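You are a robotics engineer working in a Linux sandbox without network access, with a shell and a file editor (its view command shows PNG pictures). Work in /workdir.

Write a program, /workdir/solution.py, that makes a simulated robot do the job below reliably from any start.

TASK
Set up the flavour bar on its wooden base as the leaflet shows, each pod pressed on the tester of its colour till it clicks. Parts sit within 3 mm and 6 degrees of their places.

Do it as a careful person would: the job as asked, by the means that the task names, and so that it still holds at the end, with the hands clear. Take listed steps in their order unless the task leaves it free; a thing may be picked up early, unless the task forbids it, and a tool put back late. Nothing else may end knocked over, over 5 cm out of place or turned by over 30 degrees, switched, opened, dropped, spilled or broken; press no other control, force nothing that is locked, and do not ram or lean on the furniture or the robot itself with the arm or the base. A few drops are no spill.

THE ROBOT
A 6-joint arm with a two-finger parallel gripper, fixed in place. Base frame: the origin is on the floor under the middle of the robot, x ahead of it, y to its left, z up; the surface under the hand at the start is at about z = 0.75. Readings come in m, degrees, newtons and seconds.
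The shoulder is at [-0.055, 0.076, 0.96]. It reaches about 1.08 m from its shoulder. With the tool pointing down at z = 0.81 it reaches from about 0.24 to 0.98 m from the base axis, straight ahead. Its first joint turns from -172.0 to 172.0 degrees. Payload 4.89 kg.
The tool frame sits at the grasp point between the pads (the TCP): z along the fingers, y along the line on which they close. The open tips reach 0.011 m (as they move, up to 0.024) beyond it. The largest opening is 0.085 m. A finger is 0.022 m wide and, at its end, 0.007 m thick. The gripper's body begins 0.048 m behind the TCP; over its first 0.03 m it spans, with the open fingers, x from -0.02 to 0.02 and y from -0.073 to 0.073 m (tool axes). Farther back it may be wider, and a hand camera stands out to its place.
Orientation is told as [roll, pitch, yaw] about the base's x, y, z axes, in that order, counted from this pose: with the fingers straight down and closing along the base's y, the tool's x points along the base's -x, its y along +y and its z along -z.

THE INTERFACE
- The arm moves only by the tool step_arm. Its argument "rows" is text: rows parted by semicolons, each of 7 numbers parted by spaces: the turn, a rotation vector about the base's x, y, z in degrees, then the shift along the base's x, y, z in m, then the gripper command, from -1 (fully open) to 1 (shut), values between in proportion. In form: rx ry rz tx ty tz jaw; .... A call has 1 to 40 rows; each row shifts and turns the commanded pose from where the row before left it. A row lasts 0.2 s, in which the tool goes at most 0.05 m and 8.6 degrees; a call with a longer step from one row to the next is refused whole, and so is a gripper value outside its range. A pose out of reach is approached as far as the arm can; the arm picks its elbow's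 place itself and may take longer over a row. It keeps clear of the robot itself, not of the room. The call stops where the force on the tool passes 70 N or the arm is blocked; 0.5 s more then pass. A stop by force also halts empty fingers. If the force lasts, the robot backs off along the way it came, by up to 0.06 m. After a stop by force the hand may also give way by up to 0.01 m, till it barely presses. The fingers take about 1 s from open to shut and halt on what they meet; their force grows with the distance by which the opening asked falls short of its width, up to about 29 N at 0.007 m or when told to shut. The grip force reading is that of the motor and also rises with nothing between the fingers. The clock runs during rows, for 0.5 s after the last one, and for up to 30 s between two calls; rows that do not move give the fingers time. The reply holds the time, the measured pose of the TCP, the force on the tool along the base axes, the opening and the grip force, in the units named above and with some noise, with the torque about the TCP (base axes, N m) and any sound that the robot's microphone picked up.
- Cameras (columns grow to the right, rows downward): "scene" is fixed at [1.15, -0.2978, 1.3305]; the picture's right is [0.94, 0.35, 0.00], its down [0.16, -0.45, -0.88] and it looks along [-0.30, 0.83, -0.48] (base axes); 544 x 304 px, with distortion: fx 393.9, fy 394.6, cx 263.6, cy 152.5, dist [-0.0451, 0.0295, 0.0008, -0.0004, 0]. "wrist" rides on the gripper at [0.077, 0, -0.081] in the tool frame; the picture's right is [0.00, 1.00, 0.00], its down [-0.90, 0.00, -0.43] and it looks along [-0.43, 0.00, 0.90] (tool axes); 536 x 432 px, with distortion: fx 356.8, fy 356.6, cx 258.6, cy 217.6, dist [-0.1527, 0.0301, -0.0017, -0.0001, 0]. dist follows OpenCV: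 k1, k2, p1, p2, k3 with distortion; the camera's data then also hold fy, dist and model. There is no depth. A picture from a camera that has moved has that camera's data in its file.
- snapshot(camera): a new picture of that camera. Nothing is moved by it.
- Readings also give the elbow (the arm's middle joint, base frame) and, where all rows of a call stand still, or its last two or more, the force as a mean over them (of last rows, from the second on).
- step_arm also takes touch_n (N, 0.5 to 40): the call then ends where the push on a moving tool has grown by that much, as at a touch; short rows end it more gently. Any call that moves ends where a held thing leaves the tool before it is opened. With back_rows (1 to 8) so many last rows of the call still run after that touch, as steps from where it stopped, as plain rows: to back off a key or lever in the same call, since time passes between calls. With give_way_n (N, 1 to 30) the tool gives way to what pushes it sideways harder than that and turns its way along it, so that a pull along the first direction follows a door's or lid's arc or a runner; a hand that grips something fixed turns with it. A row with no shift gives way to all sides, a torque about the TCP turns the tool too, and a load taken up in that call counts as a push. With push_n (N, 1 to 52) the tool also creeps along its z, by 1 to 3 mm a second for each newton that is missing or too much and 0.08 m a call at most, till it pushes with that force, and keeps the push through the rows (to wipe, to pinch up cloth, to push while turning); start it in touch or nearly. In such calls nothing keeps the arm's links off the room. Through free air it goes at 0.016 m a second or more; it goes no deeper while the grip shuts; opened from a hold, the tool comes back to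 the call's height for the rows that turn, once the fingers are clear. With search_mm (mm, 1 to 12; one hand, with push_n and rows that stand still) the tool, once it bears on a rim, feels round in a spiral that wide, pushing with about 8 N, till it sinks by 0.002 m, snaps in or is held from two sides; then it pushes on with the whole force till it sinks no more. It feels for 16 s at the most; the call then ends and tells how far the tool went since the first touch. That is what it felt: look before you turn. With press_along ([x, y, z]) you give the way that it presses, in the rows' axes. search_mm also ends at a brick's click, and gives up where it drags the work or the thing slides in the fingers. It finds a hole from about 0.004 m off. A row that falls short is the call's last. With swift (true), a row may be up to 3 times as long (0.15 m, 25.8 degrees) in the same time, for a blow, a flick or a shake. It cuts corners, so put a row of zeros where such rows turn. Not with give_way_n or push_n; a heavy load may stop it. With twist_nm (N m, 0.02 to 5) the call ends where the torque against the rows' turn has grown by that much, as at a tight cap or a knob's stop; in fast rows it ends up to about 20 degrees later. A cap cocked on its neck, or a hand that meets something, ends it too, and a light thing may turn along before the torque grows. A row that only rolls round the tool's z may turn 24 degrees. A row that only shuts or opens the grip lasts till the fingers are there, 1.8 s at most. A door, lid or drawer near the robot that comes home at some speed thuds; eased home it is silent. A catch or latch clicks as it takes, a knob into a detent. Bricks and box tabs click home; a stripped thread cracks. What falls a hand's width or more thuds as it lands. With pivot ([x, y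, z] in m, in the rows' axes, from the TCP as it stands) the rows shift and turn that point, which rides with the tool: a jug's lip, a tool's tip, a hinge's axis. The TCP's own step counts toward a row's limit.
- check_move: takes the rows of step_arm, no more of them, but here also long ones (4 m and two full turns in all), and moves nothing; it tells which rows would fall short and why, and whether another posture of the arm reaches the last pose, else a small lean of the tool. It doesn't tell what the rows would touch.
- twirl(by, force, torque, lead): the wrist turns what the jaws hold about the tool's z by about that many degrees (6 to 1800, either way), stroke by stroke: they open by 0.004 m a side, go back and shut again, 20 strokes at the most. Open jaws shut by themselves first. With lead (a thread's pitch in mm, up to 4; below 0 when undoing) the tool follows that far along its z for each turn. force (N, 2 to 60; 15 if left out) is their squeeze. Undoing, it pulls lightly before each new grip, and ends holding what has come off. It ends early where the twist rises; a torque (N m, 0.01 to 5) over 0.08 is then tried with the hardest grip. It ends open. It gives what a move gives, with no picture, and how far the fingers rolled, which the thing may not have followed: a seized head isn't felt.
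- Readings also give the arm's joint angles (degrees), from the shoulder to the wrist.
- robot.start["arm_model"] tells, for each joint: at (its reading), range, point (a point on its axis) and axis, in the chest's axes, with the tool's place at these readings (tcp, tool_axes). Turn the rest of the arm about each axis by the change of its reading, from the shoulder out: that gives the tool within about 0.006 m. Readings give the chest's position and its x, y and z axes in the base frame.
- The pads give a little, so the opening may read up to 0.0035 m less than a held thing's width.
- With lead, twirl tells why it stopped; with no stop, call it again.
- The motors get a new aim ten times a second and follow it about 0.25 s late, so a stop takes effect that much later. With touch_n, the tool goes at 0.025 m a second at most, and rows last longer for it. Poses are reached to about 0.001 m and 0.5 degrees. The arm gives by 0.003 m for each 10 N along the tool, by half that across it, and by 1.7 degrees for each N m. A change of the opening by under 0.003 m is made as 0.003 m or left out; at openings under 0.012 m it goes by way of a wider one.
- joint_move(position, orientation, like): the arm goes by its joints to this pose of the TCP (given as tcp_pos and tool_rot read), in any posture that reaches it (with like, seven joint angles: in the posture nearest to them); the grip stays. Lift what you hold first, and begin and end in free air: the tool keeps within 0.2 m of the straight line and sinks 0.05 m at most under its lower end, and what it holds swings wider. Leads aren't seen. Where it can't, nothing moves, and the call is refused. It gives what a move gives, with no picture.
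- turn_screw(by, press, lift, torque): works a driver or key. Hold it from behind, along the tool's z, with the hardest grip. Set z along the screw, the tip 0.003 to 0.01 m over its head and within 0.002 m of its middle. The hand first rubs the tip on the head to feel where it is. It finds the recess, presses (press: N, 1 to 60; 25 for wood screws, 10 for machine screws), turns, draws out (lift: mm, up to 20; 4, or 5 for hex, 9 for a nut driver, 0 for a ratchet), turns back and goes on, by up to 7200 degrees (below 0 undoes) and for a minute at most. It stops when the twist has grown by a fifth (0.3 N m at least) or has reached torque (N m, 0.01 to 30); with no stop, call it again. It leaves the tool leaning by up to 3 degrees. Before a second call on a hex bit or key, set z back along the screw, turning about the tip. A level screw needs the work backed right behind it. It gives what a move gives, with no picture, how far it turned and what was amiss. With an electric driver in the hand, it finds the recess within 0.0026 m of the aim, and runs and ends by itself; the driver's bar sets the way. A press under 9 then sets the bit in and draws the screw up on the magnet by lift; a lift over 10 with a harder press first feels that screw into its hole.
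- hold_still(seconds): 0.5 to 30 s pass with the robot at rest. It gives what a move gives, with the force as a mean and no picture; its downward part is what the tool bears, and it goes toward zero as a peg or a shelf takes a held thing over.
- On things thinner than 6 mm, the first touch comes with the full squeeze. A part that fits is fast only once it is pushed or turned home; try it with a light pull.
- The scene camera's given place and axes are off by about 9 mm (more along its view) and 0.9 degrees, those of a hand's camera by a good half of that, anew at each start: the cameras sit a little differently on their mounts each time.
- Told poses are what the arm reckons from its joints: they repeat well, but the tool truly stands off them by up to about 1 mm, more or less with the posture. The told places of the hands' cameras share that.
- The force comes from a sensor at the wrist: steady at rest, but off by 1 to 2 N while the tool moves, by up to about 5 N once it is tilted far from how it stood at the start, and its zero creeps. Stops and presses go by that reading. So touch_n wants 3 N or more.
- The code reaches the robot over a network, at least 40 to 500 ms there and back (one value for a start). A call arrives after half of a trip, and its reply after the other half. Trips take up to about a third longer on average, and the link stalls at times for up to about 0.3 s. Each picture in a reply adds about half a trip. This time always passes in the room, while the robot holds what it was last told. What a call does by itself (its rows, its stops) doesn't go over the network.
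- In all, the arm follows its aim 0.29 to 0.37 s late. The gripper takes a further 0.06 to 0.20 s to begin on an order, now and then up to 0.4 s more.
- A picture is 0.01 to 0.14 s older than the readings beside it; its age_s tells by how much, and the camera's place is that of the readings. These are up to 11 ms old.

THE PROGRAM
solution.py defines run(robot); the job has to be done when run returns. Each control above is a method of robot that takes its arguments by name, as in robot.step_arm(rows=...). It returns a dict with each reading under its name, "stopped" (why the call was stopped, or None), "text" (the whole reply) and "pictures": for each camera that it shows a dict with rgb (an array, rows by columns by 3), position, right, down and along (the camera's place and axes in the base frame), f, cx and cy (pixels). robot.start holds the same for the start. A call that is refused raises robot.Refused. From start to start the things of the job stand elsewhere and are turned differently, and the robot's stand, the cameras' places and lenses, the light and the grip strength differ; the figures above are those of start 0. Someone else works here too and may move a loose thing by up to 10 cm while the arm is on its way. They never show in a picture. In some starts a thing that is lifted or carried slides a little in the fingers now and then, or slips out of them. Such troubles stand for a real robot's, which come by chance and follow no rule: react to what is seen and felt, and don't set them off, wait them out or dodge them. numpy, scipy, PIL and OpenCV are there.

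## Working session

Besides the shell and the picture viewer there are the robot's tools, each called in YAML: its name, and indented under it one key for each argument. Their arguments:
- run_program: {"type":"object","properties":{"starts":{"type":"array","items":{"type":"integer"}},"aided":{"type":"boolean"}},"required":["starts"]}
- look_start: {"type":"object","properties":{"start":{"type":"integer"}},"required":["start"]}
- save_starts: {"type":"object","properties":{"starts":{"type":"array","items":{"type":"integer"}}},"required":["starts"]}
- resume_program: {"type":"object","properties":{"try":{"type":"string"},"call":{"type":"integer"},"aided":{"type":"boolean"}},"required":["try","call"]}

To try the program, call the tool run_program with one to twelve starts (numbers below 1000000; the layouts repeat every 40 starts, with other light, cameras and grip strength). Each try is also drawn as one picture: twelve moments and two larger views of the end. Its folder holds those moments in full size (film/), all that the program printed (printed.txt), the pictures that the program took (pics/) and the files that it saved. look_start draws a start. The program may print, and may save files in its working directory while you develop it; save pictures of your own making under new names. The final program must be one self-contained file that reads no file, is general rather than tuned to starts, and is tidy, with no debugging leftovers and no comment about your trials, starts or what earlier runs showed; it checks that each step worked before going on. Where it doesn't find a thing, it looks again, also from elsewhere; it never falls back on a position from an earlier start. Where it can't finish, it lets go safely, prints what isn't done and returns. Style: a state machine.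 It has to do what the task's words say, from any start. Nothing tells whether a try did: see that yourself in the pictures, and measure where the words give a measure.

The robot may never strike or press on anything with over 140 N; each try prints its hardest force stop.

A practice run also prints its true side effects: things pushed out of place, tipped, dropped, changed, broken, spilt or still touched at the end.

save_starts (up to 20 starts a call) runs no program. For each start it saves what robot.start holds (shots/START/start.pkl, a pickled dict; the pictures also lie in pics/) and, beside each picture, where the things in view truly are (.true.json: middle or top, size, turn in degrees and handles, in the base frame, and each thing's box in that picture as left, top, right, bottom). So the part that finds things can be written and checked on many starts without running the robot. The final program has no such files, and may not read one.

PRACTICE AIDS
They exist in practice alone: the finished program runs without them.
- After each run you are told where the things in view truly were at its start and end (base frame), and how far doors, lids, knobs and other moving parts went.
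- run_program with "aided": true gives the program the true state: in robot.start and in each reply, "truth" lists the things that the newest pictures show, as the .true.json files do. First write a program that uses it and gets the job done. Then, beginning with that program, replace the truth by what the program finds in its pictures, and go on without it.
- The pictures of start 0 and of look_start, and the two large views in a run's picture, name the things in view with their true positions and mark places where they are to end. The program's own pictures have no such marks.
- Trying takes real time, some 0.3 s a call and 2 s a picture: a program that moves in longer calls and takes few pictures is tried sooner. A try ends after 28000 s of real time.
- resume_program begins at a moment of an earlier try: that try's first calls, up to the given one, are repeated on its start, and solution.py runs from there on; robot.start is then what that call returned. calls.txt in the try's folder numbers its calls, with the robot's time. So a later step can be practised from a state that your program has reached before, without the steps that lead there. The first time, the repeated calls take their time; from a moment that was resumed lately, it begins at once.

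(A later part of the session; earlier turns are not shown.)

```bash
cd /workdir && wc -l src/*.py && cat src/p3x_finder.py
```

```text
   283 src/p1_model.py
   364 src/p2_plan.py
   440 src/p3a_vision.py
   235 src/p3x_finder.py
   209 src/p4_scene.py
    81 src/p5_arm.py
   591 src/p6_job.py
  2203 total
# ------------------------------------------------------------------ finding a loose part

CORNERS = np.array(list(itertools.product((-1, 1), repeat=3)))
BOX_EDGES = np.array([(i, j) for i, j in itertools.combinations(range(8), 2) if (CORNERS[i] != CORNERS[j]).sum() == 1])
NEUTRAL = 0.3  # the worth of a spot that is hidden, or that shows a known thing


class Clues:
    """A picture without its distortion, as maps of what speaks for a missing part."""

    TURNS = 16

    def __init__(self, view, part, things):
        self.view, self.eye, self.look = view, view.pose[:3, 3], part.boxes[0].look
        self.centres = np.array([b.centre - part.boxes[0].centre for b in part.boxes])
        self.halves = np.array([b.size / 2 - 0.2 * b.radius for b in part.boxes])
        K = np.eye(3)
        K[[0, 1], [0, 1]], K[:2, 2] = view.focal, view.centre
        self.matrix = K @ view.pose[:3, :3].T
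        self.rgb = np.maximum(cv2.undistort(view.rgb, K, view.distortion), 0)
        self.depth, alike, explained = self.render(things)
        if part.kind == "header":  # it can only be where its blue lettering shows
            ink = cv2.blur(likeness(self.rgb, "ink").astype(np.float32), (5, 5))
            elsewhere = cv2.dilate(ink, np.ones((91, 91))) < 0.2
            alike, explained = alike | elsewhere, explained | elsewhere
        self.colour = likeness(self.rgb, self.look).astype(np.float32)
        self.fillings = np.array([likeness(self.rgb, b.look) for b in part.boxes])
        grain, smooth = (cv2.undistort(image, K, view.distortion) for image in (view.grain, view.smooth))
        if self.look == "metal":
            self.fillings *= ramp(cv2.erode(grain, np.ones((3, 3))), 0.07, 0.025)
        else:
            self.fillings[0][alike] *= NEUTRAL
        if part.flavour:
            smooth = 1.0
        ys, xs = np.mgrid[-6:7, -6:7]
        sides = []
        for angle in np.arange(self.TURNS) * 2 * np.pi / self.TURNS:
            c, s = np.cos(angle), np.sin(angle)
            kernel = np.exp(-0.5 * ((xs * c + ys * s - 1.8) / 0.6) ** 2 - 0.5 * ((ys * c - xs * s) / 2.5) ** 2)
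            side = cv2.filter2D(self.rgb, -1, (kernel / kernel.sum()).astype(np.float32))
            sides.append((side, likeness(side, self.look)))
        edges, faint = [], 0.1 if self.look == "metal" else 0.18
        for (outer, beyond), (inner, within) in zip(sides, sides[self.TURNS // 2:] + sides):
            strength = contrast(inner, outer)[0]
            strength = np.maximum(1.3 * strength - cv2.GaussianBlur(strength, (0, 0), 4), 0)  # not shade or weave
            worth = (0.08 + 0.92 * within) * (1 - faint * beyond) * strength ** 2 / (strength ** 2 + faint ** 2)
            worth = np.minimum(worth * (0.15 + 0.85 * smooth), np.where(explained, NEUTRAL, 1)).astype(np.float32)
            edges.append(cv2.GaussianBlur(cv2.dilate(worth, np.ones((2, 2))) / 2 + worth / 2, (0, 0), 0.8))
        self.edges = np.array(edges)

    def project(self, points):
        """Pixels and depths."""
        q = (points - self.eye) @ self.matrix.T
        return q[..., :2] / np.maximum(q[..., 2:], 1e-3), q[..., 2]

    def rays(self, pixels):
        return np.concatenate([pixels, np.ones_like(pixels[..., :1])], -1) @ np.linalg.inv(self.matrix).T

    def render(self, things):
        """For each pixel: the depth of the known thing there, if it looks like the part, if it has an edge."""
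        known = [t for t in things if t.known]
        solids = [(T, half, b.look) for t in known for (T, half), b in zip(t.solids(), t.boxes)]
        solids += [(t.pose @ shift(s.x, s.y, s.z), np.r_[s.mouth, 0.001] / 2, "hole")
                   for t in known for s in t.sockets if s.z < 0.1]
        solids += [(T, half, "hole") for T, half in self.view.hand(0.002)]
        depth, faces = np.full(self.rgb.shape[:2], 9.0), np.zeros(self.rgb.shape[:2], np.uint16)
        for n, (T, half, _) in enumerate(solids):
            corners, distances = self.project(apply(T, CORNERS * half))
            if distances.min() < 0.01:
                continue
            hull = cv2.convexHull(np.rint(corners).astype(np.int32))
            ys, xs = np.nonzero(cv2.fillConvexPoly(np.zeros(faces.shape, np.uint8), hull, 1))
            start, ray = apply(inv(T), self.eye), self.rays(np.c_[xs, ys]) @ T[:3, :3] + 1e-12
            enter = np.minimum((-half - start) / ray, (half - start) / ray)
            front = enter.max(1) < depth[ys, xs]
            depth[ys[front], xs[front]] = enter.max(1)[front]
            faces[ys[front], xs[front]] = 3 * (n + 1) + enter.argmax(1)[front]
        looks = np.array([""] + [look.replace("wood", "tobacco") for _, _, look in solids])
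        alike, holes = ((looks == look).astype(np.uint8)[faces // 3] for look in (self.look, "hole"))
        near = np.ones((3, 3))
        edges = holes + (cv2.morphologyEx(faces, cv2.MORPH_GRADIENT, near) > 0)
        return depth, cv2.dilate(alike, near) > 0, cv2.dilate(edges, near) > 0

    def read(self, maps, layers, pixels, depths):
        x, y = (np.clip(np.rint(pixels[..., k]), 0, self.view.shape[k] - 1).astype(int) for k in (0, 1))
        return np.where(self.view.within(pixels) & (depths < self.depth[y, x] + 0.006), maps[layers, y, x], NEUTRAL)

    def along(self, ends, depths, inside):
        """The mean worth of stretches of outline, given a pixel on the inner side of each."""
        way = ends[..., 1, :] - ends[..., 0, :]
        normals = way[..., ::-1] * (1, -1)
        normals *= np.sign(((ends[..., 0, :] - inside) * normals).sum(-1, keepdims=True))
        turns = np.rint(np.arctan2(normals[..., 1:], normals[..., :1]) * self.TURNS / (2 * np.pi)).astype(int)
        t = np.linspace(0.1, 0.9, 6)
        return self.read(self.edges, turns % self.TURNS, ends[..., :1, :] + t[:, None] * way[..., None, :],
                         depths[..., :1] + t * np.diff(depths)).mean(-1)

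    def either_side(self, ends, depths):
        across = (ends[..., 1, :] - ends[..., 0, :])[..., ::-1] * (1, -1)
        return np.maximum(*(self.along(ends, depths, ends[..., 0, :] + k * across) for k in (1, -1)))

    def lines(self):
        """The straight edges that may belong to the part, by their two ends."""
        detector = cv2.createLineSegmentDetector(cv2.LSD_REFINE_STD)
        found = [detector.detect(np.clip(image, 0, 255).astype(np.uint8))[0]
                 for image in (230 + 110 * np.log(self.rgb.mean(-1) + 0.08), 100 * self.colour)]
        ends = np.concatenate([f.reshape(-1, 2, 2) for f in found if f is not None] + [np.zeros((0, 2, 2))])
        length = np.linalg.norm(ends[:, 1] - ends[:, 0], axis=1)
        merit = (self.either_side(ends, np.zeros((len(ends), 2))) - NEUTRAL) * np.sqrt(length) * (length > 7)
        return ends[np.argsort(-merit)[:min(150, (merit > 0).sum())]]

    def merit(self, poses):
        """How well the part would suit the picture with its main box at each of the poses."""
        R, middle, half = poses[:, :3, :3], poses[:, :3, 3], self.halves[0]
        corners, depths = self.project(middle[:, None] + (CORNERS * half) @ R.transpose(0, 2, 1))
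        eye = np.einsum("ni,nij->nj", self.eye - middle, R)
        borders = (CORNERS[BOX_EDGES].sum(1) / 2 * eye[:, None] > half).sum(-1) == 1
        chosen = np.argsort(~borders, axis=1)[:, :6]
        rows = np.arange(len(poses))[:, None]
        ends, end_depths = (a[rows[..., None], BOX_EDGES[chosen]] for a in (corners, depths))
        weights = borders[rows, chosen] * np.sqrt(np.linalg.norm(ends[:, :, 1] - ends[:, :, 0], axis=-1)) + 1e-6
        rim = (self.along(ends, end_depths, corners.mean(1, keepdims=True)) * weights).sum(1) / weights.sum(1)
        spots = np.concatenate([CORNERS * half * 0.3] + [c + CORNERS * h * 0.7 for c, h in zip(self.centres, self.halves)])
        pixels, depths = self.project(middle[:, None] + spots @ R.transpose(0, 2, 1))
        rays, fronts = (spots - eye[:, None]).transpose(2, 0, 1) + 1e-12, []
        for centre, size in zip(self.centres, self.halves):
            a, b = ((centre + k * size - eye).T[..., None] / rays for k in (-1, 1))
            enter = np.minimum(a, b).max(0)
            fronts.append(np.where(enter < np.maximum(a, b).min(0), enter, 9.0))
        filled = self.read(self.fillings, np.argmin(fronts, 0), pixels, depths * np.min(fronts, 0)).mean(1)
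        share = 0.3 if len(fronts) == 1 else 0.55
        return (1 - share) * rim + share * filled


def space_lines(clues, longest):
    """Edges that the pictures agree on, by their two ends in space."""
    lines = [c.lines() for c in clues]
    found = []
    for (a, seen_a), (b, seen_b) in itertools.permutations(zip(clues, lines), 2):
        rays, sight = a.rays(seen_a), b.rays(seen_b)
        planes = np.cross(sight[:, 0], sight[:, 1])
        reach = (planes @ (b.eye - a.eye))[None, :, None] / (np.einsum("aek,bk->abe", rays, planes) + 1e-12)
        ends = a.eye + reach[..., None] * rays[:, None]
        way = seen_b[:, 1] - seen_b[:, 0]
        share = ((b.project(ends)[0] - seen_b[:, :1]) * way[:, None]).sum(-1) / (way ** 2).sum(-1)[:, None]
        overlap = np.minimum(share.max(-1), 1) - np.maximum(share.min(-1), 0)
        length = np.linalg.norm(ends[:, :, 1] - ends[:, :, 0], axis=-1)
        found.append(ends[(overlap > 0.5 * np.maximum(np.ptp(share, axis=-1), 0.6)) & (length < 1.1 * longest)
                          & (abs(ends[..., 2] - TABLE_Z - 0.1) < 0.106).all(-1)])
    ends = np.concatenate(found)
    length = np.linalg.norm(ends[:, 1] - ends[:, 0], axis=1)
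    merit = (np.mean([c.either_side(*c.project(ends)) for c in clues], 0) - NEUTRAL) * np.sqrt(length)
    return ends[np.argsort(-merit)[:120]]


def boxes_along(ends, half):
    """The poses in which a box has one of its edges on a line."""
    poses = []
    length, middle = np.linalg.norm(ends[1] - ends[0]), ends.mean(0)
    rolls = np.radians(np.arange(0, 360, 10))[:, None]
    for k, sign in itertools.product(np.nonzero(2 * half > max(0.85 * length, 0.008))[0], (1, -1)):
        way = sign * unit(ends[1] - ends[0])
        level = unit(np.cross(way, UP + 1e-6))
        first = level * np.cos(rolls) + np.cross(way, level) * np.sin(rolls)
        R = np.roll(np.stack([way + 0 * first, first, np.cross(way, first)], -1), k, -1)
        spare = half[k] - length / 2
        for slide in (0, spare, -spare) if spare > 0.002 else (0,):
            T = np.tile(np.eye(4), (len(R), 1, 1))
            T[:, :3, :3], T[:, :3, 3] = R, middle + slide * way - R @ (half * (np.arange(3) != k))
            poses.append(T)
    return poses


def sightings(views, part, things, count=8):
    """The likeliest poses of a loose part, however it stands, lies or leans."""
    clues = [Clues(view, part, things) for view in views]
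    half = clues[0].halves[0]
    holders = [t.solids()[0] for t in things if t.kind in HOLDERS and t.known]
    random = np.random.default_rng(0)

    def merit(poses):
        corners = poses[:, None, :3, 3] + np.r_[CORNERS * half, [(0, 0, 0)]] @ poses[:, :3, :3].transpose(0, 2, 1)
        gap = corners[..., 2].min(1) - TABLE_Z - MAT / 2
        for T, size in holders:
            local = apply(inv(T), corners)
            local[..., :2] = abs(local[..., :2])
            gap = np.minimum(gap, (local - size).max(-1).min(-1))
        return np.mean([c.merit(poses) for c in clues], 0) - 0.15 * ramp(abs(gap), 0.003, 0.014)

    def distinct(poses, merits, most):
        kept, outlines = [], []
        for k in np.argsort(-merits)[:3000]:
            corners = apply(poses[k], CORNERS * half)
            if not kept or np.linalg.norm(np.array(outlines)[:, :, None] - corners, axis=-1).min(1).max(1).min() > 0.005:
                kept.append(k)
                outlines.append(corners)
            if len(kept) == most:
                break
        return poses[kept], merits[kept]

    seeds = [T for ends in space_lines(clues, 2 * half.max()) for T in boxes_along(ends, half)]
    if not seeds:
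        return []
    poses = np.concatenate(seeds)
    poses = poses[poses[:, 2, 3] - abs(poses[:, 2, :3]) @ half > TABLE_Z - 0.008]
    poses, _ = distinct(poses, merit(poses), 60)
    arms = np.hypot(np.roll(half, 1), np.roll(half, 2))
    for size in (0.003, 0.002, 0.0015, 0.001, 0.001, 0.0007, 0.0005):
        steps = random.normal(size=(60, 6)) * size * (random.random((60, 6)) < 0.5) * np.r_[1, 1, 1, np.degrees(1 / arms)]
        trials = poses[:, None] @ np.array([np.eye(4)] + [twist(s) for s in steps])
        merits = merit(trials.reshape(-1, 4, 4)).reshape(len(poses), -1)
        poses, merits = trials[np.arange(len(poses)), merits.argmax(1)], merits.max(1)
    return [(m, T @ shift(-part.boxes[0].centre)) for T, m in zip(*distinct(poses, merits, count))]


def right_way_up(view, part, things):
    """Above zero if the part's print or groove shows where it should, below if at the other end."""
    if part.kind not in MARKS:
        return 0.0
    face, height = MARKS[part.kind]
    eye = apply(inv(part.pose), view.pose[:3, 3])
    points = np.zeros((2, 31, 3))
    points[..., face] = np.sign(eye[face]) * part.size[face] / 2
    points[..., 1 - face] = np.linspace(-0.33, 0.33, 31) * part.size[1 - face]
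    points[..., 2] = [[height], [-height]]
    world = apply(part.pose, points)
    pixels = view.project(world)
    others = [s for t in things if t.known and t is not part for s in t.solids()]
    seen = view.within(pixels).all(0) & ~view.hidden(world.reshape(-1, 3), others + view.hand()).reshape(2, -1).any(0)
    if seen.mean() < 0.6:
        return 0.0
    marked, plain = np.log(np.maximum(view.sample(pixels)[:, seen], 0) + 0.1).std(1).mean(-1)
    return float((marked - plain) * ramp(abs(unit(eye)[face]), 0.2, 0.5))
```

```bash
cd /workdir && cat src/p6_job.py
```

```text
# ------------------------------------------------------------------ the job

ORDER = ("plate", "tester", "pod", "post", "header")
MOST_TRIES = 15
MOST_SECONDS = 3000
SURVEY_BEARINGS = (35, 15, 55, -10, 80, -40)
CALIBRATION_VIEWS = (((-110, -80, -50), (0, 10, -10)), ((-30, 0), (-25, -15)),
                     ((30, 0), (25, 15, 5, -5)), ((110, 80, 50), (-15, 0, 10)))  # yaws, pitches
AROUND = (((0, -25, 25), (10, 0, -10)), ((60, 40, 20), (-10, 0, -20)), ((-60, -40, -20), (-10, 0, -20)))
PROBES = np.array([(0, 0), (1, 0), (-1, 0), (0, 1), (0, -1), (2, 0), (-2, 0),
                   (1, 1), (-1, 1), (1, -1), (-1, -1)]) * (0.0015, 0.0012)
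TOUCH = 4.0
STOP = 4.0  # what it costs to put a part down on the way and take it anew


class Job:
    """The state machine. Each state is a method that returns the next state."""

    def __init__(self, robot):
        self.arm, self.scene = Arm(robot), Scene()
        self.planner = Planner(Kinematics(robot.start), self.scene.things)
        base, parts = self.scene.base, self.scene.parts
        self.places = {}
        for kind in ORDER:
            seats = ([(t, t.sockets[0]) for t in parts if t.kind == "tester"] if kind == "pod"
                     else [(base, s) for s in base.sockets if s.kind == kind])
            self.places.update(zip([p for p in parts if p.kind == kind], seats))
        self.done, self.clicked = set(), set()
        self.tries, self.presses, self.nudges = Counter(), Counter(), Counter()
        self.barred, self.shunned = ({part: [] for part in parts} for _ in range(2))
        self.last_seen, self.felt = {}, {}
        self.part = self.plan = self.goal = self.origin = self.views = self.sights = None
        self.resume = self.survey
        self.misses, self.reviewed = 0, False

    def run(self):
        state = self.survey
        while state is not None:
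            try:
                state = state()
            except (Trouble, ValueError, self.arm.robot.Refused) as trouble:
                print(f"{self.part.name if self.part else 'looking round'}: {trouble}")
                state = None if state in (self.retire, self.recover) else self.recover
        missing = [part.name for part in self.scene.parts if part not in self.done]
        print("Not done: " + ", ".join(missing) if missing else "The flavour bar is set up.")

    # ---- helpers

    @property
    def held(self):
        return self.part if self.part is not None and self.part.holder is self.scene.hand else None

    def at_home(self, part):
        return (part.holder, part.socket) == self.places[part]

    def lose(self, part):
        """Forget a part's pose, and that of what it carries, but not where to look first."""
        for thing in [t for t in self.scene.parts if t.known and t.rides_on(part)][::-1]:
            self.last_seen[thing] = thing.pose[:3, 3]
            self.done.discard(thing)
            thing.put(None)

    def look(self):
        self.scene.hand.put(self.arm.pose)
        return self.arm.snapshot(self.scene.lens)

    def go(self, poses):
        """Go to the first of the poses to which there is a free way."""
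        for pose in itertools.islice(poses, 6):
            legs = self.planner.path(self.arm.aim, pose, self.arm.opening, self.held)
            if legs is not None:
                return self.arm.travel(legs)
        raise Trouble("there is no free way")

    def look_at(self, point, distance, yaws=(0, -25, 25), pitches=(10, 0, -10, -20, -30, -40)):
        wanted = self.planner.views(point, distance, self.arm.opening, self.held, yaws, pitches)
        others = self.planner.views(point, distance, self.arm.opening, self.held, (0, -40, 40), range(10, -60, -10))
        self.go(itertools.chain(itertools.islice(wanted, 3), others))
        return self.look()

    def find_holder(self, holder):
        """Look at the base or a rack, from farther and from the sides if it has been moved."""
        for distance, yaws in ((0.28, (0, -25, 25)), (0.42, (0, -25, 25)), (0.35, (50, 25)), (0.35, (-50, -25))):
            view = self.look_at(holder.pose[:3, 3], distance, yaws)
            if self.scene.track(view, holder):
                return view
        raise Trouble(f"the {holder.name} is not to be seen")

    def find_room(self):
        """A bare spot of the table in front of the base."""
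        centre = self.scene.base.pose[:3, 3] * (1, 1, 0)
        centre = centre - 0.24 * unit(centre) + UP * TABLE_Z
        for yaws, pitches in AROUND:
            spot, room = bare_spot(self.look_at(centre, 0.4, yaws, pitches), self.scene.things, centre)
            if room > min(self.part.size.max() / 2 + 0.03, 0.08):
                return spot
        raise Trouble("there is no room on the table")

    def homes(self, part):
        """The part's place on the bar; turned round, or leaning for the sake of reach, at a cost."""
        holder, socket = self.places[part]
        seat = part.seat(socket)
        goals = []
        for flip in (0, 180):
            cost = 0.0 if not flip or part.kind in ("pod", "post") else 3.0
            goals.append(Goal(holder, socket, seat @ turn("z", flip), socket.depth, cost))
            if part.kind == "header":
                depth = 0.016
                foot = shift(0, 0, depth / 2 - part.size[2] / 2)
                goals += [Goal(holder, socket, seat @ shift(0, 0, socket.depth - depth) @ foot @ turn("x", lean)
                               @ inv(foot) @ turn("z", flip), depth, cost + 2.0) for lean in (-3, 3)]
        return goals

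    def rack_stops(self, part):
        """The free sockets of the racks in which a loose part can be stood, to be taken from above."""
        free = self.scene.free_sockets(part.kind, self.scene.racks) if part.socket is None else []
        return [Goal(rack, socket, part.seat(socket) @ turn("z", flip), socket.depth, STOP)
                for rack, socket in free for flip in (0, 180)]

    def other_stops(self, part, spot):
        """The ways to put a part down so that it can be taken on, mostly on a spot of the table."""
        before, stops, goals = part.pose, [], []

        def on_table(R, cost):
            return Goal(None, None, shift(spot - UP * part.lowest(R)) @ R, 0.0, cost)

        on_edge = abs(before[2, 0]) > 0.7 and part.size[1] > 0.01
        for yaw in heading(spot) + np.arange(0, 360, 45):
            stops.append(on_table(turn("z", yaw) @ turn("x", 90) @ turn("z", 90 * on_edge), STOP))
            if part.size[1] > 0.01:
                stops.append(on_table(turn("z", yaw), 2 * STOP))
        if part.kind == "header":  # on its end in its slot
            for (rack, slot), x, end in itertools.product(
                    self.scene.free_sockets("header", self.scene.racks), (-0.05, 0.05), (-90, 90)):
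                local = shift(slot.x + x, slot.y, part.size[0] / 2 - slot.depth) @ turn("y", end)
                stops.append(Goal(rack, None, local, slot.depth, STOP))
        for stop in stops:
            part.pose = stop.pose
            onward = self.planner.plan(part, self.homes(part) + self.rack_stops(part))
            if onward is not None:
                goals += [stop._replace(local=stop.local @ turn("z", flip), cost=stop.cost + onward.cost) for flip in (0, 180)]
        part.pose = before
        face = before[:3, 1] * np.sign(before[2, 1])  # as a last resort: aslant, to settle by itself
        aslant = turn(unit(np.cross(face, UP + 1e-6)), max(0.0, tilt_of(face) - 40)) @ shift(-before[:3, 3]) @ before
        return goals + [on_table(turn("z", yaw) @ aslant, 8 * STOP) for yaw in range(0, 360, 30)]

    def target(self):
        """The pose at which the held part is to end; the header goes by the posts as they stand."""
        base = self.scene.base
        posts = sorted((t for t in self.scene.riders(base) if t.kind == "post"), key=lambda t: t.socket.x)
        if self.part.kind != "header" or self.goal.holder is not base:
            return self.goal.pose
        left, right = (apply(t.local, UP * t.size[2] / 2) for t in posts)
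        mouth = shift(self.goal.socket.x, self.goal.socket.y, self.goal.socket.z)
        return base.pose @ shift((left + right) / 2) @ turn("z", heading(right - left)) @ inv(mouth) @ self.goal.local

    def way_in(self):
        """The tool's pose with the held part at its goal, and the direction from which it comes."""
        T = self.target()
        return T @ inv(self.part.local), way_up(T)

    def short(self):
        """How far the held part still is from its goal."""
        home, axis = self.way_in()
        return axis @ (self.arm.pose[:3, 3] - home[:3, 3])

    @property
    def slipped(self):
        return self.arm.opening < 0.4 * self.plan.grasp.width

    def check_grip(self):
        if self.slipped:
            raise Trouble("it has slipped out of the fingers")

    # ---- states: looking round

    def survey(self):
        holders = [self.scene.base] + self.scene.racks
        for bearing in SURVEY_BEARINGS:
            point = apply(turn("z", bearing), (0.8, 0, TABLE_Z))
            view = self.look_at(point, 0.48 + 0.04 * (self.tries[None] % 3))
            for holder in holders:
                if not holder.known:
                    self.scene.discover(view, holder, point, 0.42)
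            if all(holder.known for holder in holders):
                self.resume = self.calibrate
                return self.calibrate
        raise Trouble("the base and the racks were not all found")

    def calibrate(self):
        scene, base = self.scene, self.scene.base
        views, poses = [], []
        for distance, yaws, pitches in [(0.4, (0, -25, 25), (10, 0, -10))] + [(0.24, *v) for v in CALIBRATION_VIEWS]:
            view = self.look_at(base.pose[:3, 3], distance + 0.01 * self.tries[None], yaws, pitches)
            if not scene.refine([view], base, GUESSED) and not scene.discover(view, base, base.pose[:2, 3], 0.13):
                base.put(None)
                self.resume = self.survey
                raise Trouble("the base is not where it was seen")
            views.append(view)
            poses.append(base.pose)
        poses = calibrate(views, poses, base, scene.things)
        if max(apart(T, base.pose)[0] for T in poses) > 0.002:
            scene.lens.mount = np.zeros(6)
            base.pose = poses[-1]
            raise Trouble("the views of the base do not agree")
        self.resume = self.take_stock
        return self.take_stock

    def take_stock(self):
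        for rack in self.scene.racks:
            try:
                self.scene.take_stock(self.find_holder(rack), rack)
            except Trouble:
                rack.put(None)
                self.resume = self.survey
                raise
        self.resume = self.next_part
        return self.next_part

    # ---- states: finding a part

    def next_part(self):
        def ready(part):
            if part.kind == "header":
                return all(p in self.done for p in self.scene.parts if p.kind == "post")
            return part.kind != "pod" or self.places[part][0] in self.done

        left = [p for p in self.scene.parts if p not in self.done and self.tries[p] < MOST_TRIES and ready(p)]
        self.part = min(left, key=lambda p: (ORDER.index(p.kind), self.tries[p] // 3, p.socket is None), default=None)
        if self.arm.reply["clock"] > MOST_SECONDS:
            return self.retire
        if self.part is None:
            return self.review
        return self.locate if self.part.socket else self.inspect if self.part.known else self.search

    def locate(self):
        """Make sure of a part that should stand in a socket."""
        part = self.part
        view = self.find_holder(part.root)
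        for closer in AROUND[1:] + (None,):
            if self.scene.refine_socketed([view], part, self.at_home(part)):
                return self.judge if self.at_home(part) else self.choose_grasp
            if closer:
                view = self.look_at(part.pose[:3, 3], 0.18 + part.size.max(), *closer)
        self.lose(part)
        raise Trouble("it is not in its socket")

    def search(self):
        """Look round from three sides: where the part was last, then round the racks and the base."""
        part, scene = self.part, self.scene
        points = [self.last_seen[part]] if part in self.last_seen else []
        points += [holder.pose[:3, 3] for holder in scene.racks + [scene.base]]
        wider = 0.04 * (self.tries[part] % 3)
        for point in points:
            point = np.r_[point[:2], TABLE_Z + 0.4 * part.size[2]]
            views = [self.look_at(point, 0.31 + wider + 0.4 * part.size.max(), *side) for side in AROUND]
            for holder in scene.racks + [scene.base]:
                scene.confirm(max(views, key=lambda v: v.within(v.project(holder.pose[:3, 3]), 60)), holder)
            for other in scene.parts:
                if not other.known and other.kind == part.kind:
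                    scene.seek(views, other, self.shunned[other])
            if part.known:
                return self.inspect if part.socket is None else self.locate
        self.shunned[part].clear()
        self.tries[part] += 2
        raise Trouble("it is not to be seen")

    def inspect(self):
        """Measure a loose part from near by; the last look is at the side that bears its marks."""
        part, scene, before = self.part, self.scene, self.part.pose
        centre, distance = before[:3, 3], 0.14 + part.size.max()
        swing = 15 * (self.tries[part] % 3 == 2)
        views = self.sights = [self.look_at(centre, distance, (25 - swing, 0), (20 - swing, 10, 0, -10)),
                               self.look_at(centre, distance, (-50 - swing, -25), (-10, -20))]
        result = scene.measure(views, part)[0]
        if result.score < 0.8 or part.kind in MARKS:
            face = part.pose[:3, MARKS.get(part.kind, (1,))[0]]
            yaw = (heading(face) - heading(centre) + 90) % 180 - 90 if abs(face[2]) < 0.7 else 70
            views.append(self.look_at(centre, distance, (yaw, 0.7 * yaw, 0.4 * yaw), (-20, -30, -10)))
            result = scene.measure(views, part)[0]
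        if result.score < 0.75 and scene.seek(views, part, self.shunned[part]):
            if part.socket is not None:
                return self.locate
            result = scene.measure(views, part)[0]
        if not part.known or result.score < SURE + 0.08 * (part.kind == "post"):
            self.shunned[part].append(before)
            self.last_seen.setdefault(part, centre)
            part.put(None)
            raise Trouble("it is not where it was seen")
        return self.choose_grasp

    # ---- states: taking a part

    def choose_grasp(self):
        part = self.part
        self.plan = self.planner.plan(part, self.homes(part) + self.rack_stops(part), self.barred[part])
        if self.plan is None and part.socket is not None:
            self.barred[part].clear()
            raise Trouble("there is no way to take it")
        return self.choose_stop if self.plan is None else self.approach

    def choose_stop(self):
        """A loose part can't be stood up as it lies: plan to lay it better first."""
        part = self.part
        self.plan = self.planner.plan(part, self.other_stops(part, self.find_room()), self.barred[part])
        return self.nudge if self.plan is None else self.approach

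    def nudge(self):
        """Shift a loose part out from its neighbours with the fingertips, in another way each time."""
        part, arm, count = self.part, self.arm, self.nudges[self.part]
        self.barred[part].clear()
        kinds = self.planner.nudges(part)
        if not kinds:
            self.shunned[part].append(part.pose)
            self.lose(part)
            raise Trouble("there is no room to take it")
        ways = kinds[count // 2 % len(kinds)]
        tool, travel, pressing = ways[2 * count % len(ways) if count > 2 else 0]
        self.nudges[part] += 1
        above = shift(UP * self.planner.stand_off(part, part.pose, tool, 0.0)) @ tool
        arm.set_opening(0.0)
        self.go([above])
        if not self.scene.still_there(self.look(), part, self.sights):
            raise Trouble("it is no longer where it was")
        arm.feel(shift(UP * -0.006 * pressing) @ tool, TOUCH)
        if pressing:
            arm.push([arm.aim] * 4 + line(arm.aim, shift(travel) @ arm.aim, 0.003), 5.0, -UP)
        else:
            arm.feel(shift(travel) @ arm.aim, TOUCH + 1)
            arm.glide(shift(-0.004 * unit(travel)) @ arm.aim)
        arm.glide(shift(UP * (above[2, 3] - arm.aim[2, 3])) @ arm.aim)
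        self.tries[part] += 1
        self.lose(part)
        return self.next_part

    def approach(self):
        part, plan, scene = self.part, self.plan, self.scene
        before = part.pose
        tool = leaning(part, plan.grasp.lean) @ plan.grasp.local
        self.arm.set_opening(plan.opening)
        self.go([shift(way_out(tool) * self.planner.stand_off(part, before, tool, plan.opening)) @ tool])
        views = [self.look()]
        if part.socket is not None:
            seen = scene.confirm(views[0], part.root) and scene.refine_socketed(views, part)
        else:
            seen = scene.still_there(views[0], part, self.sights)
        if not seen and part.socket is None:
            self.barred[part].append(plan.grasp)
            self.lose(part)
        if not seen or not np.less(apart(before, part.pose), (0.004, 6)).all():
            raise Trouble("it is no longer where it was")
        return self.grasp

    def grasp(self):
        part, grasp, arm = self.part, self.plan.grasp, self.arm
        tool = leaning(part, grasp.lean) @ grasp.local
        out = way_out(tool)
        arm.glide(shift(out * (out @ (arm.aim[:3, 3] - tool[:3, 3]) - STAND_OFF / 2)) @ tool)
        flat = lies_flat(part)  # then the fingertips have to be right down on what it lies on
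        touched = arm.feel(shift(-0.008 * flat * UP) @ tool, TOUCH + 1)
        if touched and out @ (arm.pose[:3, 3] - tool[:3, 3]) > 0.0035:
            self.barred[part].append(grasp)
            raise Trouble("the fingers met something")
        if touched and flat:
            arm.follow([shift(-0.0012 * UP) @ arm.aim])
        arm.set_opening(0.0)
        if flat:
            arm.aim = arm.pose
        if not max(0.0015, grasp.width - 0.0036) < arm.opening < grasp.width + 0.002:
            self.barred[part].append(grasp)
            if part.socket is None and self.slipped:
                self.shunned[part].append(part.pose)
                self.lose(part)
            arm.set_opening(self.plan.opening)
            raise Trouble("the fingers did not close on it")
        depth = part.socket.depth if part.socket else 0.0
        axis = way_up(tool @ inv(grasp.local))
        self.origin = Goal(part.holder, part.socket, part.local, depth, 20.0)
        self.misses = self.presses[part] = 0
        self.felt.pop(part, None)
        self.shunned[part].clear()
        short = untwist(inv(arm.aim) @ tool) * (1, 0, 1, 0, 1, 0)
        self.scene.hand.put(arm.aim)
        part.put(twist(short) @ inv(grasp.local), self.scene.hand)
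        arm.glide(shift(axis * (depth + HOVER + 0.004)) @ arm.aim, 0.006)
        return self.carry

    # ---- states: setting a part

    def carry(self):
        part, planner = self.part, self.planner
        self.check_grip()
        goals = [self.origin]
        if self.misses < 3:
            goals = [self.plan.goal] + self.homes(part) + goals
        grasp = self.plan.grasp._replace(local=inv(part.local))
        obstacles = planner.obstacles([part])
        self.goal = next((g for g in goals if planner.handling(
            part, g.pose, grasp, self.plan.opening, g.depth, obstacles)[0] > -0.001), self.origin)
        self.views = []
        if self.goal.holder is not None:
            home, axis = self.way_in()
            inward = -unit(np.r_[home[:2, 3], 0])
            lookouts = [shift(axis * (self.goal.depth + HOVER + rise) + inward * back) @ home
                        for rise, back in ((0.07, 0), (0.07, 0.03), (0.04, 0.02), (0.05, 0.06), (0.02, 0.03), (0, 0))]
            lookouts = [T for T in lookouts if planner.kin.spare([T]) > 0.001]
            self.go(sorted(lookouts, key=lambda T: planner.gap(
                [T], self.arm.opening, obstacles, part.solids(part.local)) < 0.01))
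            self.check_grip()
            self.views = [self.look()]
            root = self.goal.holder.root
            before = root.pose
            if not self.scene.refine_held(self.views[0], part, self.misses > 0):
                return self.set_down
            if not self.scene.confirm(self.views[0], root):
                self.find_holder(root)
            if apart(before, root.pose)[0] > 0.01:
                raise Trouble(f"the {root.name} has been moved")
        return self.aim

    def aim(self):
        part, goal, scene = self.part, self.goal, self.scene
        for _ in range(4):
            home, axis = self.way_in()
            self.go([shift(axis * (goal.depth + HOVER)) @ home])
            self.check_grip()
            view = self.look()
            if not scene.refine_held(view, part, self.misses > 0):
                return self.set_down
            if goal.holder is not None:
                if not scene.confirm(view, goal.holder.root) and self.misses == 0:
                    raise Trouble(f"the {goal.holder.root.name} is no longer where it was")
                for support in scene.riders(goal.holder.root):
                    if support is goal.holder or (support.kind, part.kind) == ("post", "header"):
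                        scene.refine_socketed(self.views + [view], support)
            if np.less(apart(home, self.way_in()[0]), (0.002, 1.5)).all():
                break
        return self.insert if goal.depth else self.lay

    def lay(self):
        self.arm.feel(shift(-0.008 * UP) @ self.way_in()[0], TOUCH)
        self.check_grip()
        return self.release

    def insert(self):
        """Feel the part into its socket; where it meets the rim, try a little to each side."""
        arm, depth = self.arm, self.goal.depth
        home, axis = self.way_in()
        across = unit(home[:3, 1] - axis * (axis @ home[:3, 1]))
        beyond = 0.0 if self.goal.socket and depth < self.goal.socket.depth else 0.006
        rim, clear = depth, depth + HOVER - 0.003
        arm.heard = ""
        for a, b in PROBES:
            aside = a * np.cross(across, axis) + b * across
            arm.glide(shift(aside + axis * clear) @ home)
            end = shift(aside - axis * beyond) @ home
            touched = arm.feel(end, TOUCH)
            self.check_grip()
            if self.short() < rim - min(0.0035, 0.4 * depth):
                break
            rim, clear = max(depth, self.short() - 0.001), self.short() + 0.005
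            arm.glide(shift(axis * 0.005) @ arm.aim)
        else:
            raise Trouble("it does not go in")
        for force in (8.0, 14.0):
            if touched and self.short() > rim - depth + 0.003:
                touched = arm.feel(end, force)
        if self.short() > 0.005:
            self.scene.refine_held(self.look(), self.part, True)
            astray = np.linalg.norm(np.cross(axis, (arm.pose @ self.part.local @ inv(self.target()))[:3, :3] @ axis))
            if self.short() > max(0.005, depth - 0.007) or astray > 0.06:
                arm.glide(shift(axis * (depth + HOVER - self.short())) @ arm.aim, 0.006)
                raise Trouble("it sticks on the way in")
        return self.release

    def release(self):
        part, goal, arm = self.part, self.goal, self.arm
        pose = arm.aim @ part.local
        arm.set_opening(self.plan.opening)
        self.reviewed = False
        self.last_seen[part] = pose[:3, 3]
        part.put(*((goal.local, goal.holder, goal.socket) if goal.socket else (pose,)))
        if "snap" in arm.heard and self.at_home(part):
            self.clicked.add(part)
        away = self.planner.stand_off(part, pose, arm.aim, self.plan.opening)
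        arm.glide(shift(way_out(arm.aim) * away) @ arm.aim, 0.008)
        if not self.at_home(part):
            self.tries[part] += 1
            self.barred[part].clear()
            return self.next_part
        return self.check

    def check(self):
        views = [self.look()]
        self.scene.confirm(views[0], self.scene.base)
        return self.judge if self.scene.refine_socketed(views, self.part, released=True) else self.locate

    def judge(self):
        part = self.part
        proud = self.felt.get(part, part.local[2, 3] - part.seat(part.socket)[2, 3])
        silent = part.kind == "pod" and part not in self.clicked
        if (silent or proud > 0.002) and self.presses[part] < 2:
            return self.press
        if proud > 0.003:
            self.tries[part] += 1
            return self.choose_grasp if self.tries[part] < MOST_TRIES else self.next_part
        self.done.add(part)
        return self.next_part

    def press(self):
        """Push the part home with the shut fingertips, a pod till it clicks, and feel how high it stands."""
        part, arm = self.part, self.arm
        self.presses[part] += 1
        axis = part.holder.pose[:3, 2]
        top = apply(part.pose, UP * part.size[2] / 2)
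        proud = part.local[2, 3] - part.seat(part.socket)[2, 3]
        tool = self.planner.pushing(part, top, axis, -0.004 * axis)
        if tool is None:
            raise Trouble("its top can't be reached")
        arm.set_opening(0.0)
        self.go([shift(axis * STAND_OFF) @ tool])
        arm.heard = ""
        end = shift(-(0.008 + max(proud, 0)) * axis) @ tool
        if not arm.feel(end, TOUCH):
            raise Trouble("the fingertips missed it")
        for force in (15.0, 28.0, 40.0, 52.0) if part.kind == "pod" else (8.0 * self.presses[part],):
            arm.push([arm.aim] * 8, force, -axis)
            if "snap" in arm.heard:
                self.clicked.add(part)
                break
        arm.glide(shift(axis * 0.016) @ arm.aim)
        arm.feel(end, TOUCH)
        self.felt[part] = proud + axis @ (arm.pose[:3, 3] - tool[:3, 3]) - 0.001
        arm.glide(shift(axis * STAND_OFF) @ tool)
        return self.check

    # ---- states: trouble and the end

    def recover(self):
        """Back away, with the part if it is still in the fingers, and take up the job again."""
        part, arm = self.part, self.arm
        self.tries[part] += 1
        self.misses += 1
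        self.scene.hand.put(arm.pose)
        out = UP if self.held else way_out(arm.aim)
        for rise in (0.05, 0.03, 0.015):
            if self.planner.kin.spare([shift(out * rise) @ arm.aim]) > 0:
                arm.follow(line(arm.aim, shift(out * rise) @ arm.aim)[1:])
                break
        if self.held and self.slipped:
            self.lose(part)
            return self.search
        if self.held:
            return self.carry if self.misses < 6 else self.set_down
        if part is None and self.tries[None] >= MOST_TRIES:
            return self.retire
        return self.resume

    def set_down(self):
        """Lower the part over bare table, or where it is if that fails, till it touches, and let go."""
        part, arm = self.part, self.arm
        if self.misses < 8:
            spot = self.find_room()
            self.go(shift(spot + UP * rise - T[:3, 3]) @ T for rise in (0.2, 0.26)
                    for T in (arm.aim, turn("z", heading(spot)) @ DOWN_TOOL))
        self.scene.hand.put(arm.pose)
        arm.feel(shift(UP * (TABLE_Z - part.lowest() - 0.01)) @ arm.aim, TOUCH)
        self.lose(part)
        arm.set_opening(self.plan.opening)
        raise Trouble("it was set down")

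    def review(self):
        """Look over the whole bar once more, and go back to what is not seen in its place."""
        scene = self.scene
        if self.reviewed:
            return self.retire
        self.reviewed = True
        self.find_holder(scene.base)
        centre = scene.base.pose[:3, 3] + UP * 0.06
        views = [self.look_at(centre, 0.3, yaws, (-20, -10, -30)) for yaws in ((45, 25), (-45, -25))]
        self.done = {part for part in self.done
                     if any(scene.refine_socketed([view], part, released=True) for view in views)}
        return self.next_part

    def retire(self):
        if self.scene.base.known:
            self.look_at(self.scene.base.pose[:3, 3], 0.4)


def run(robot):
    Job(robot).run()
```

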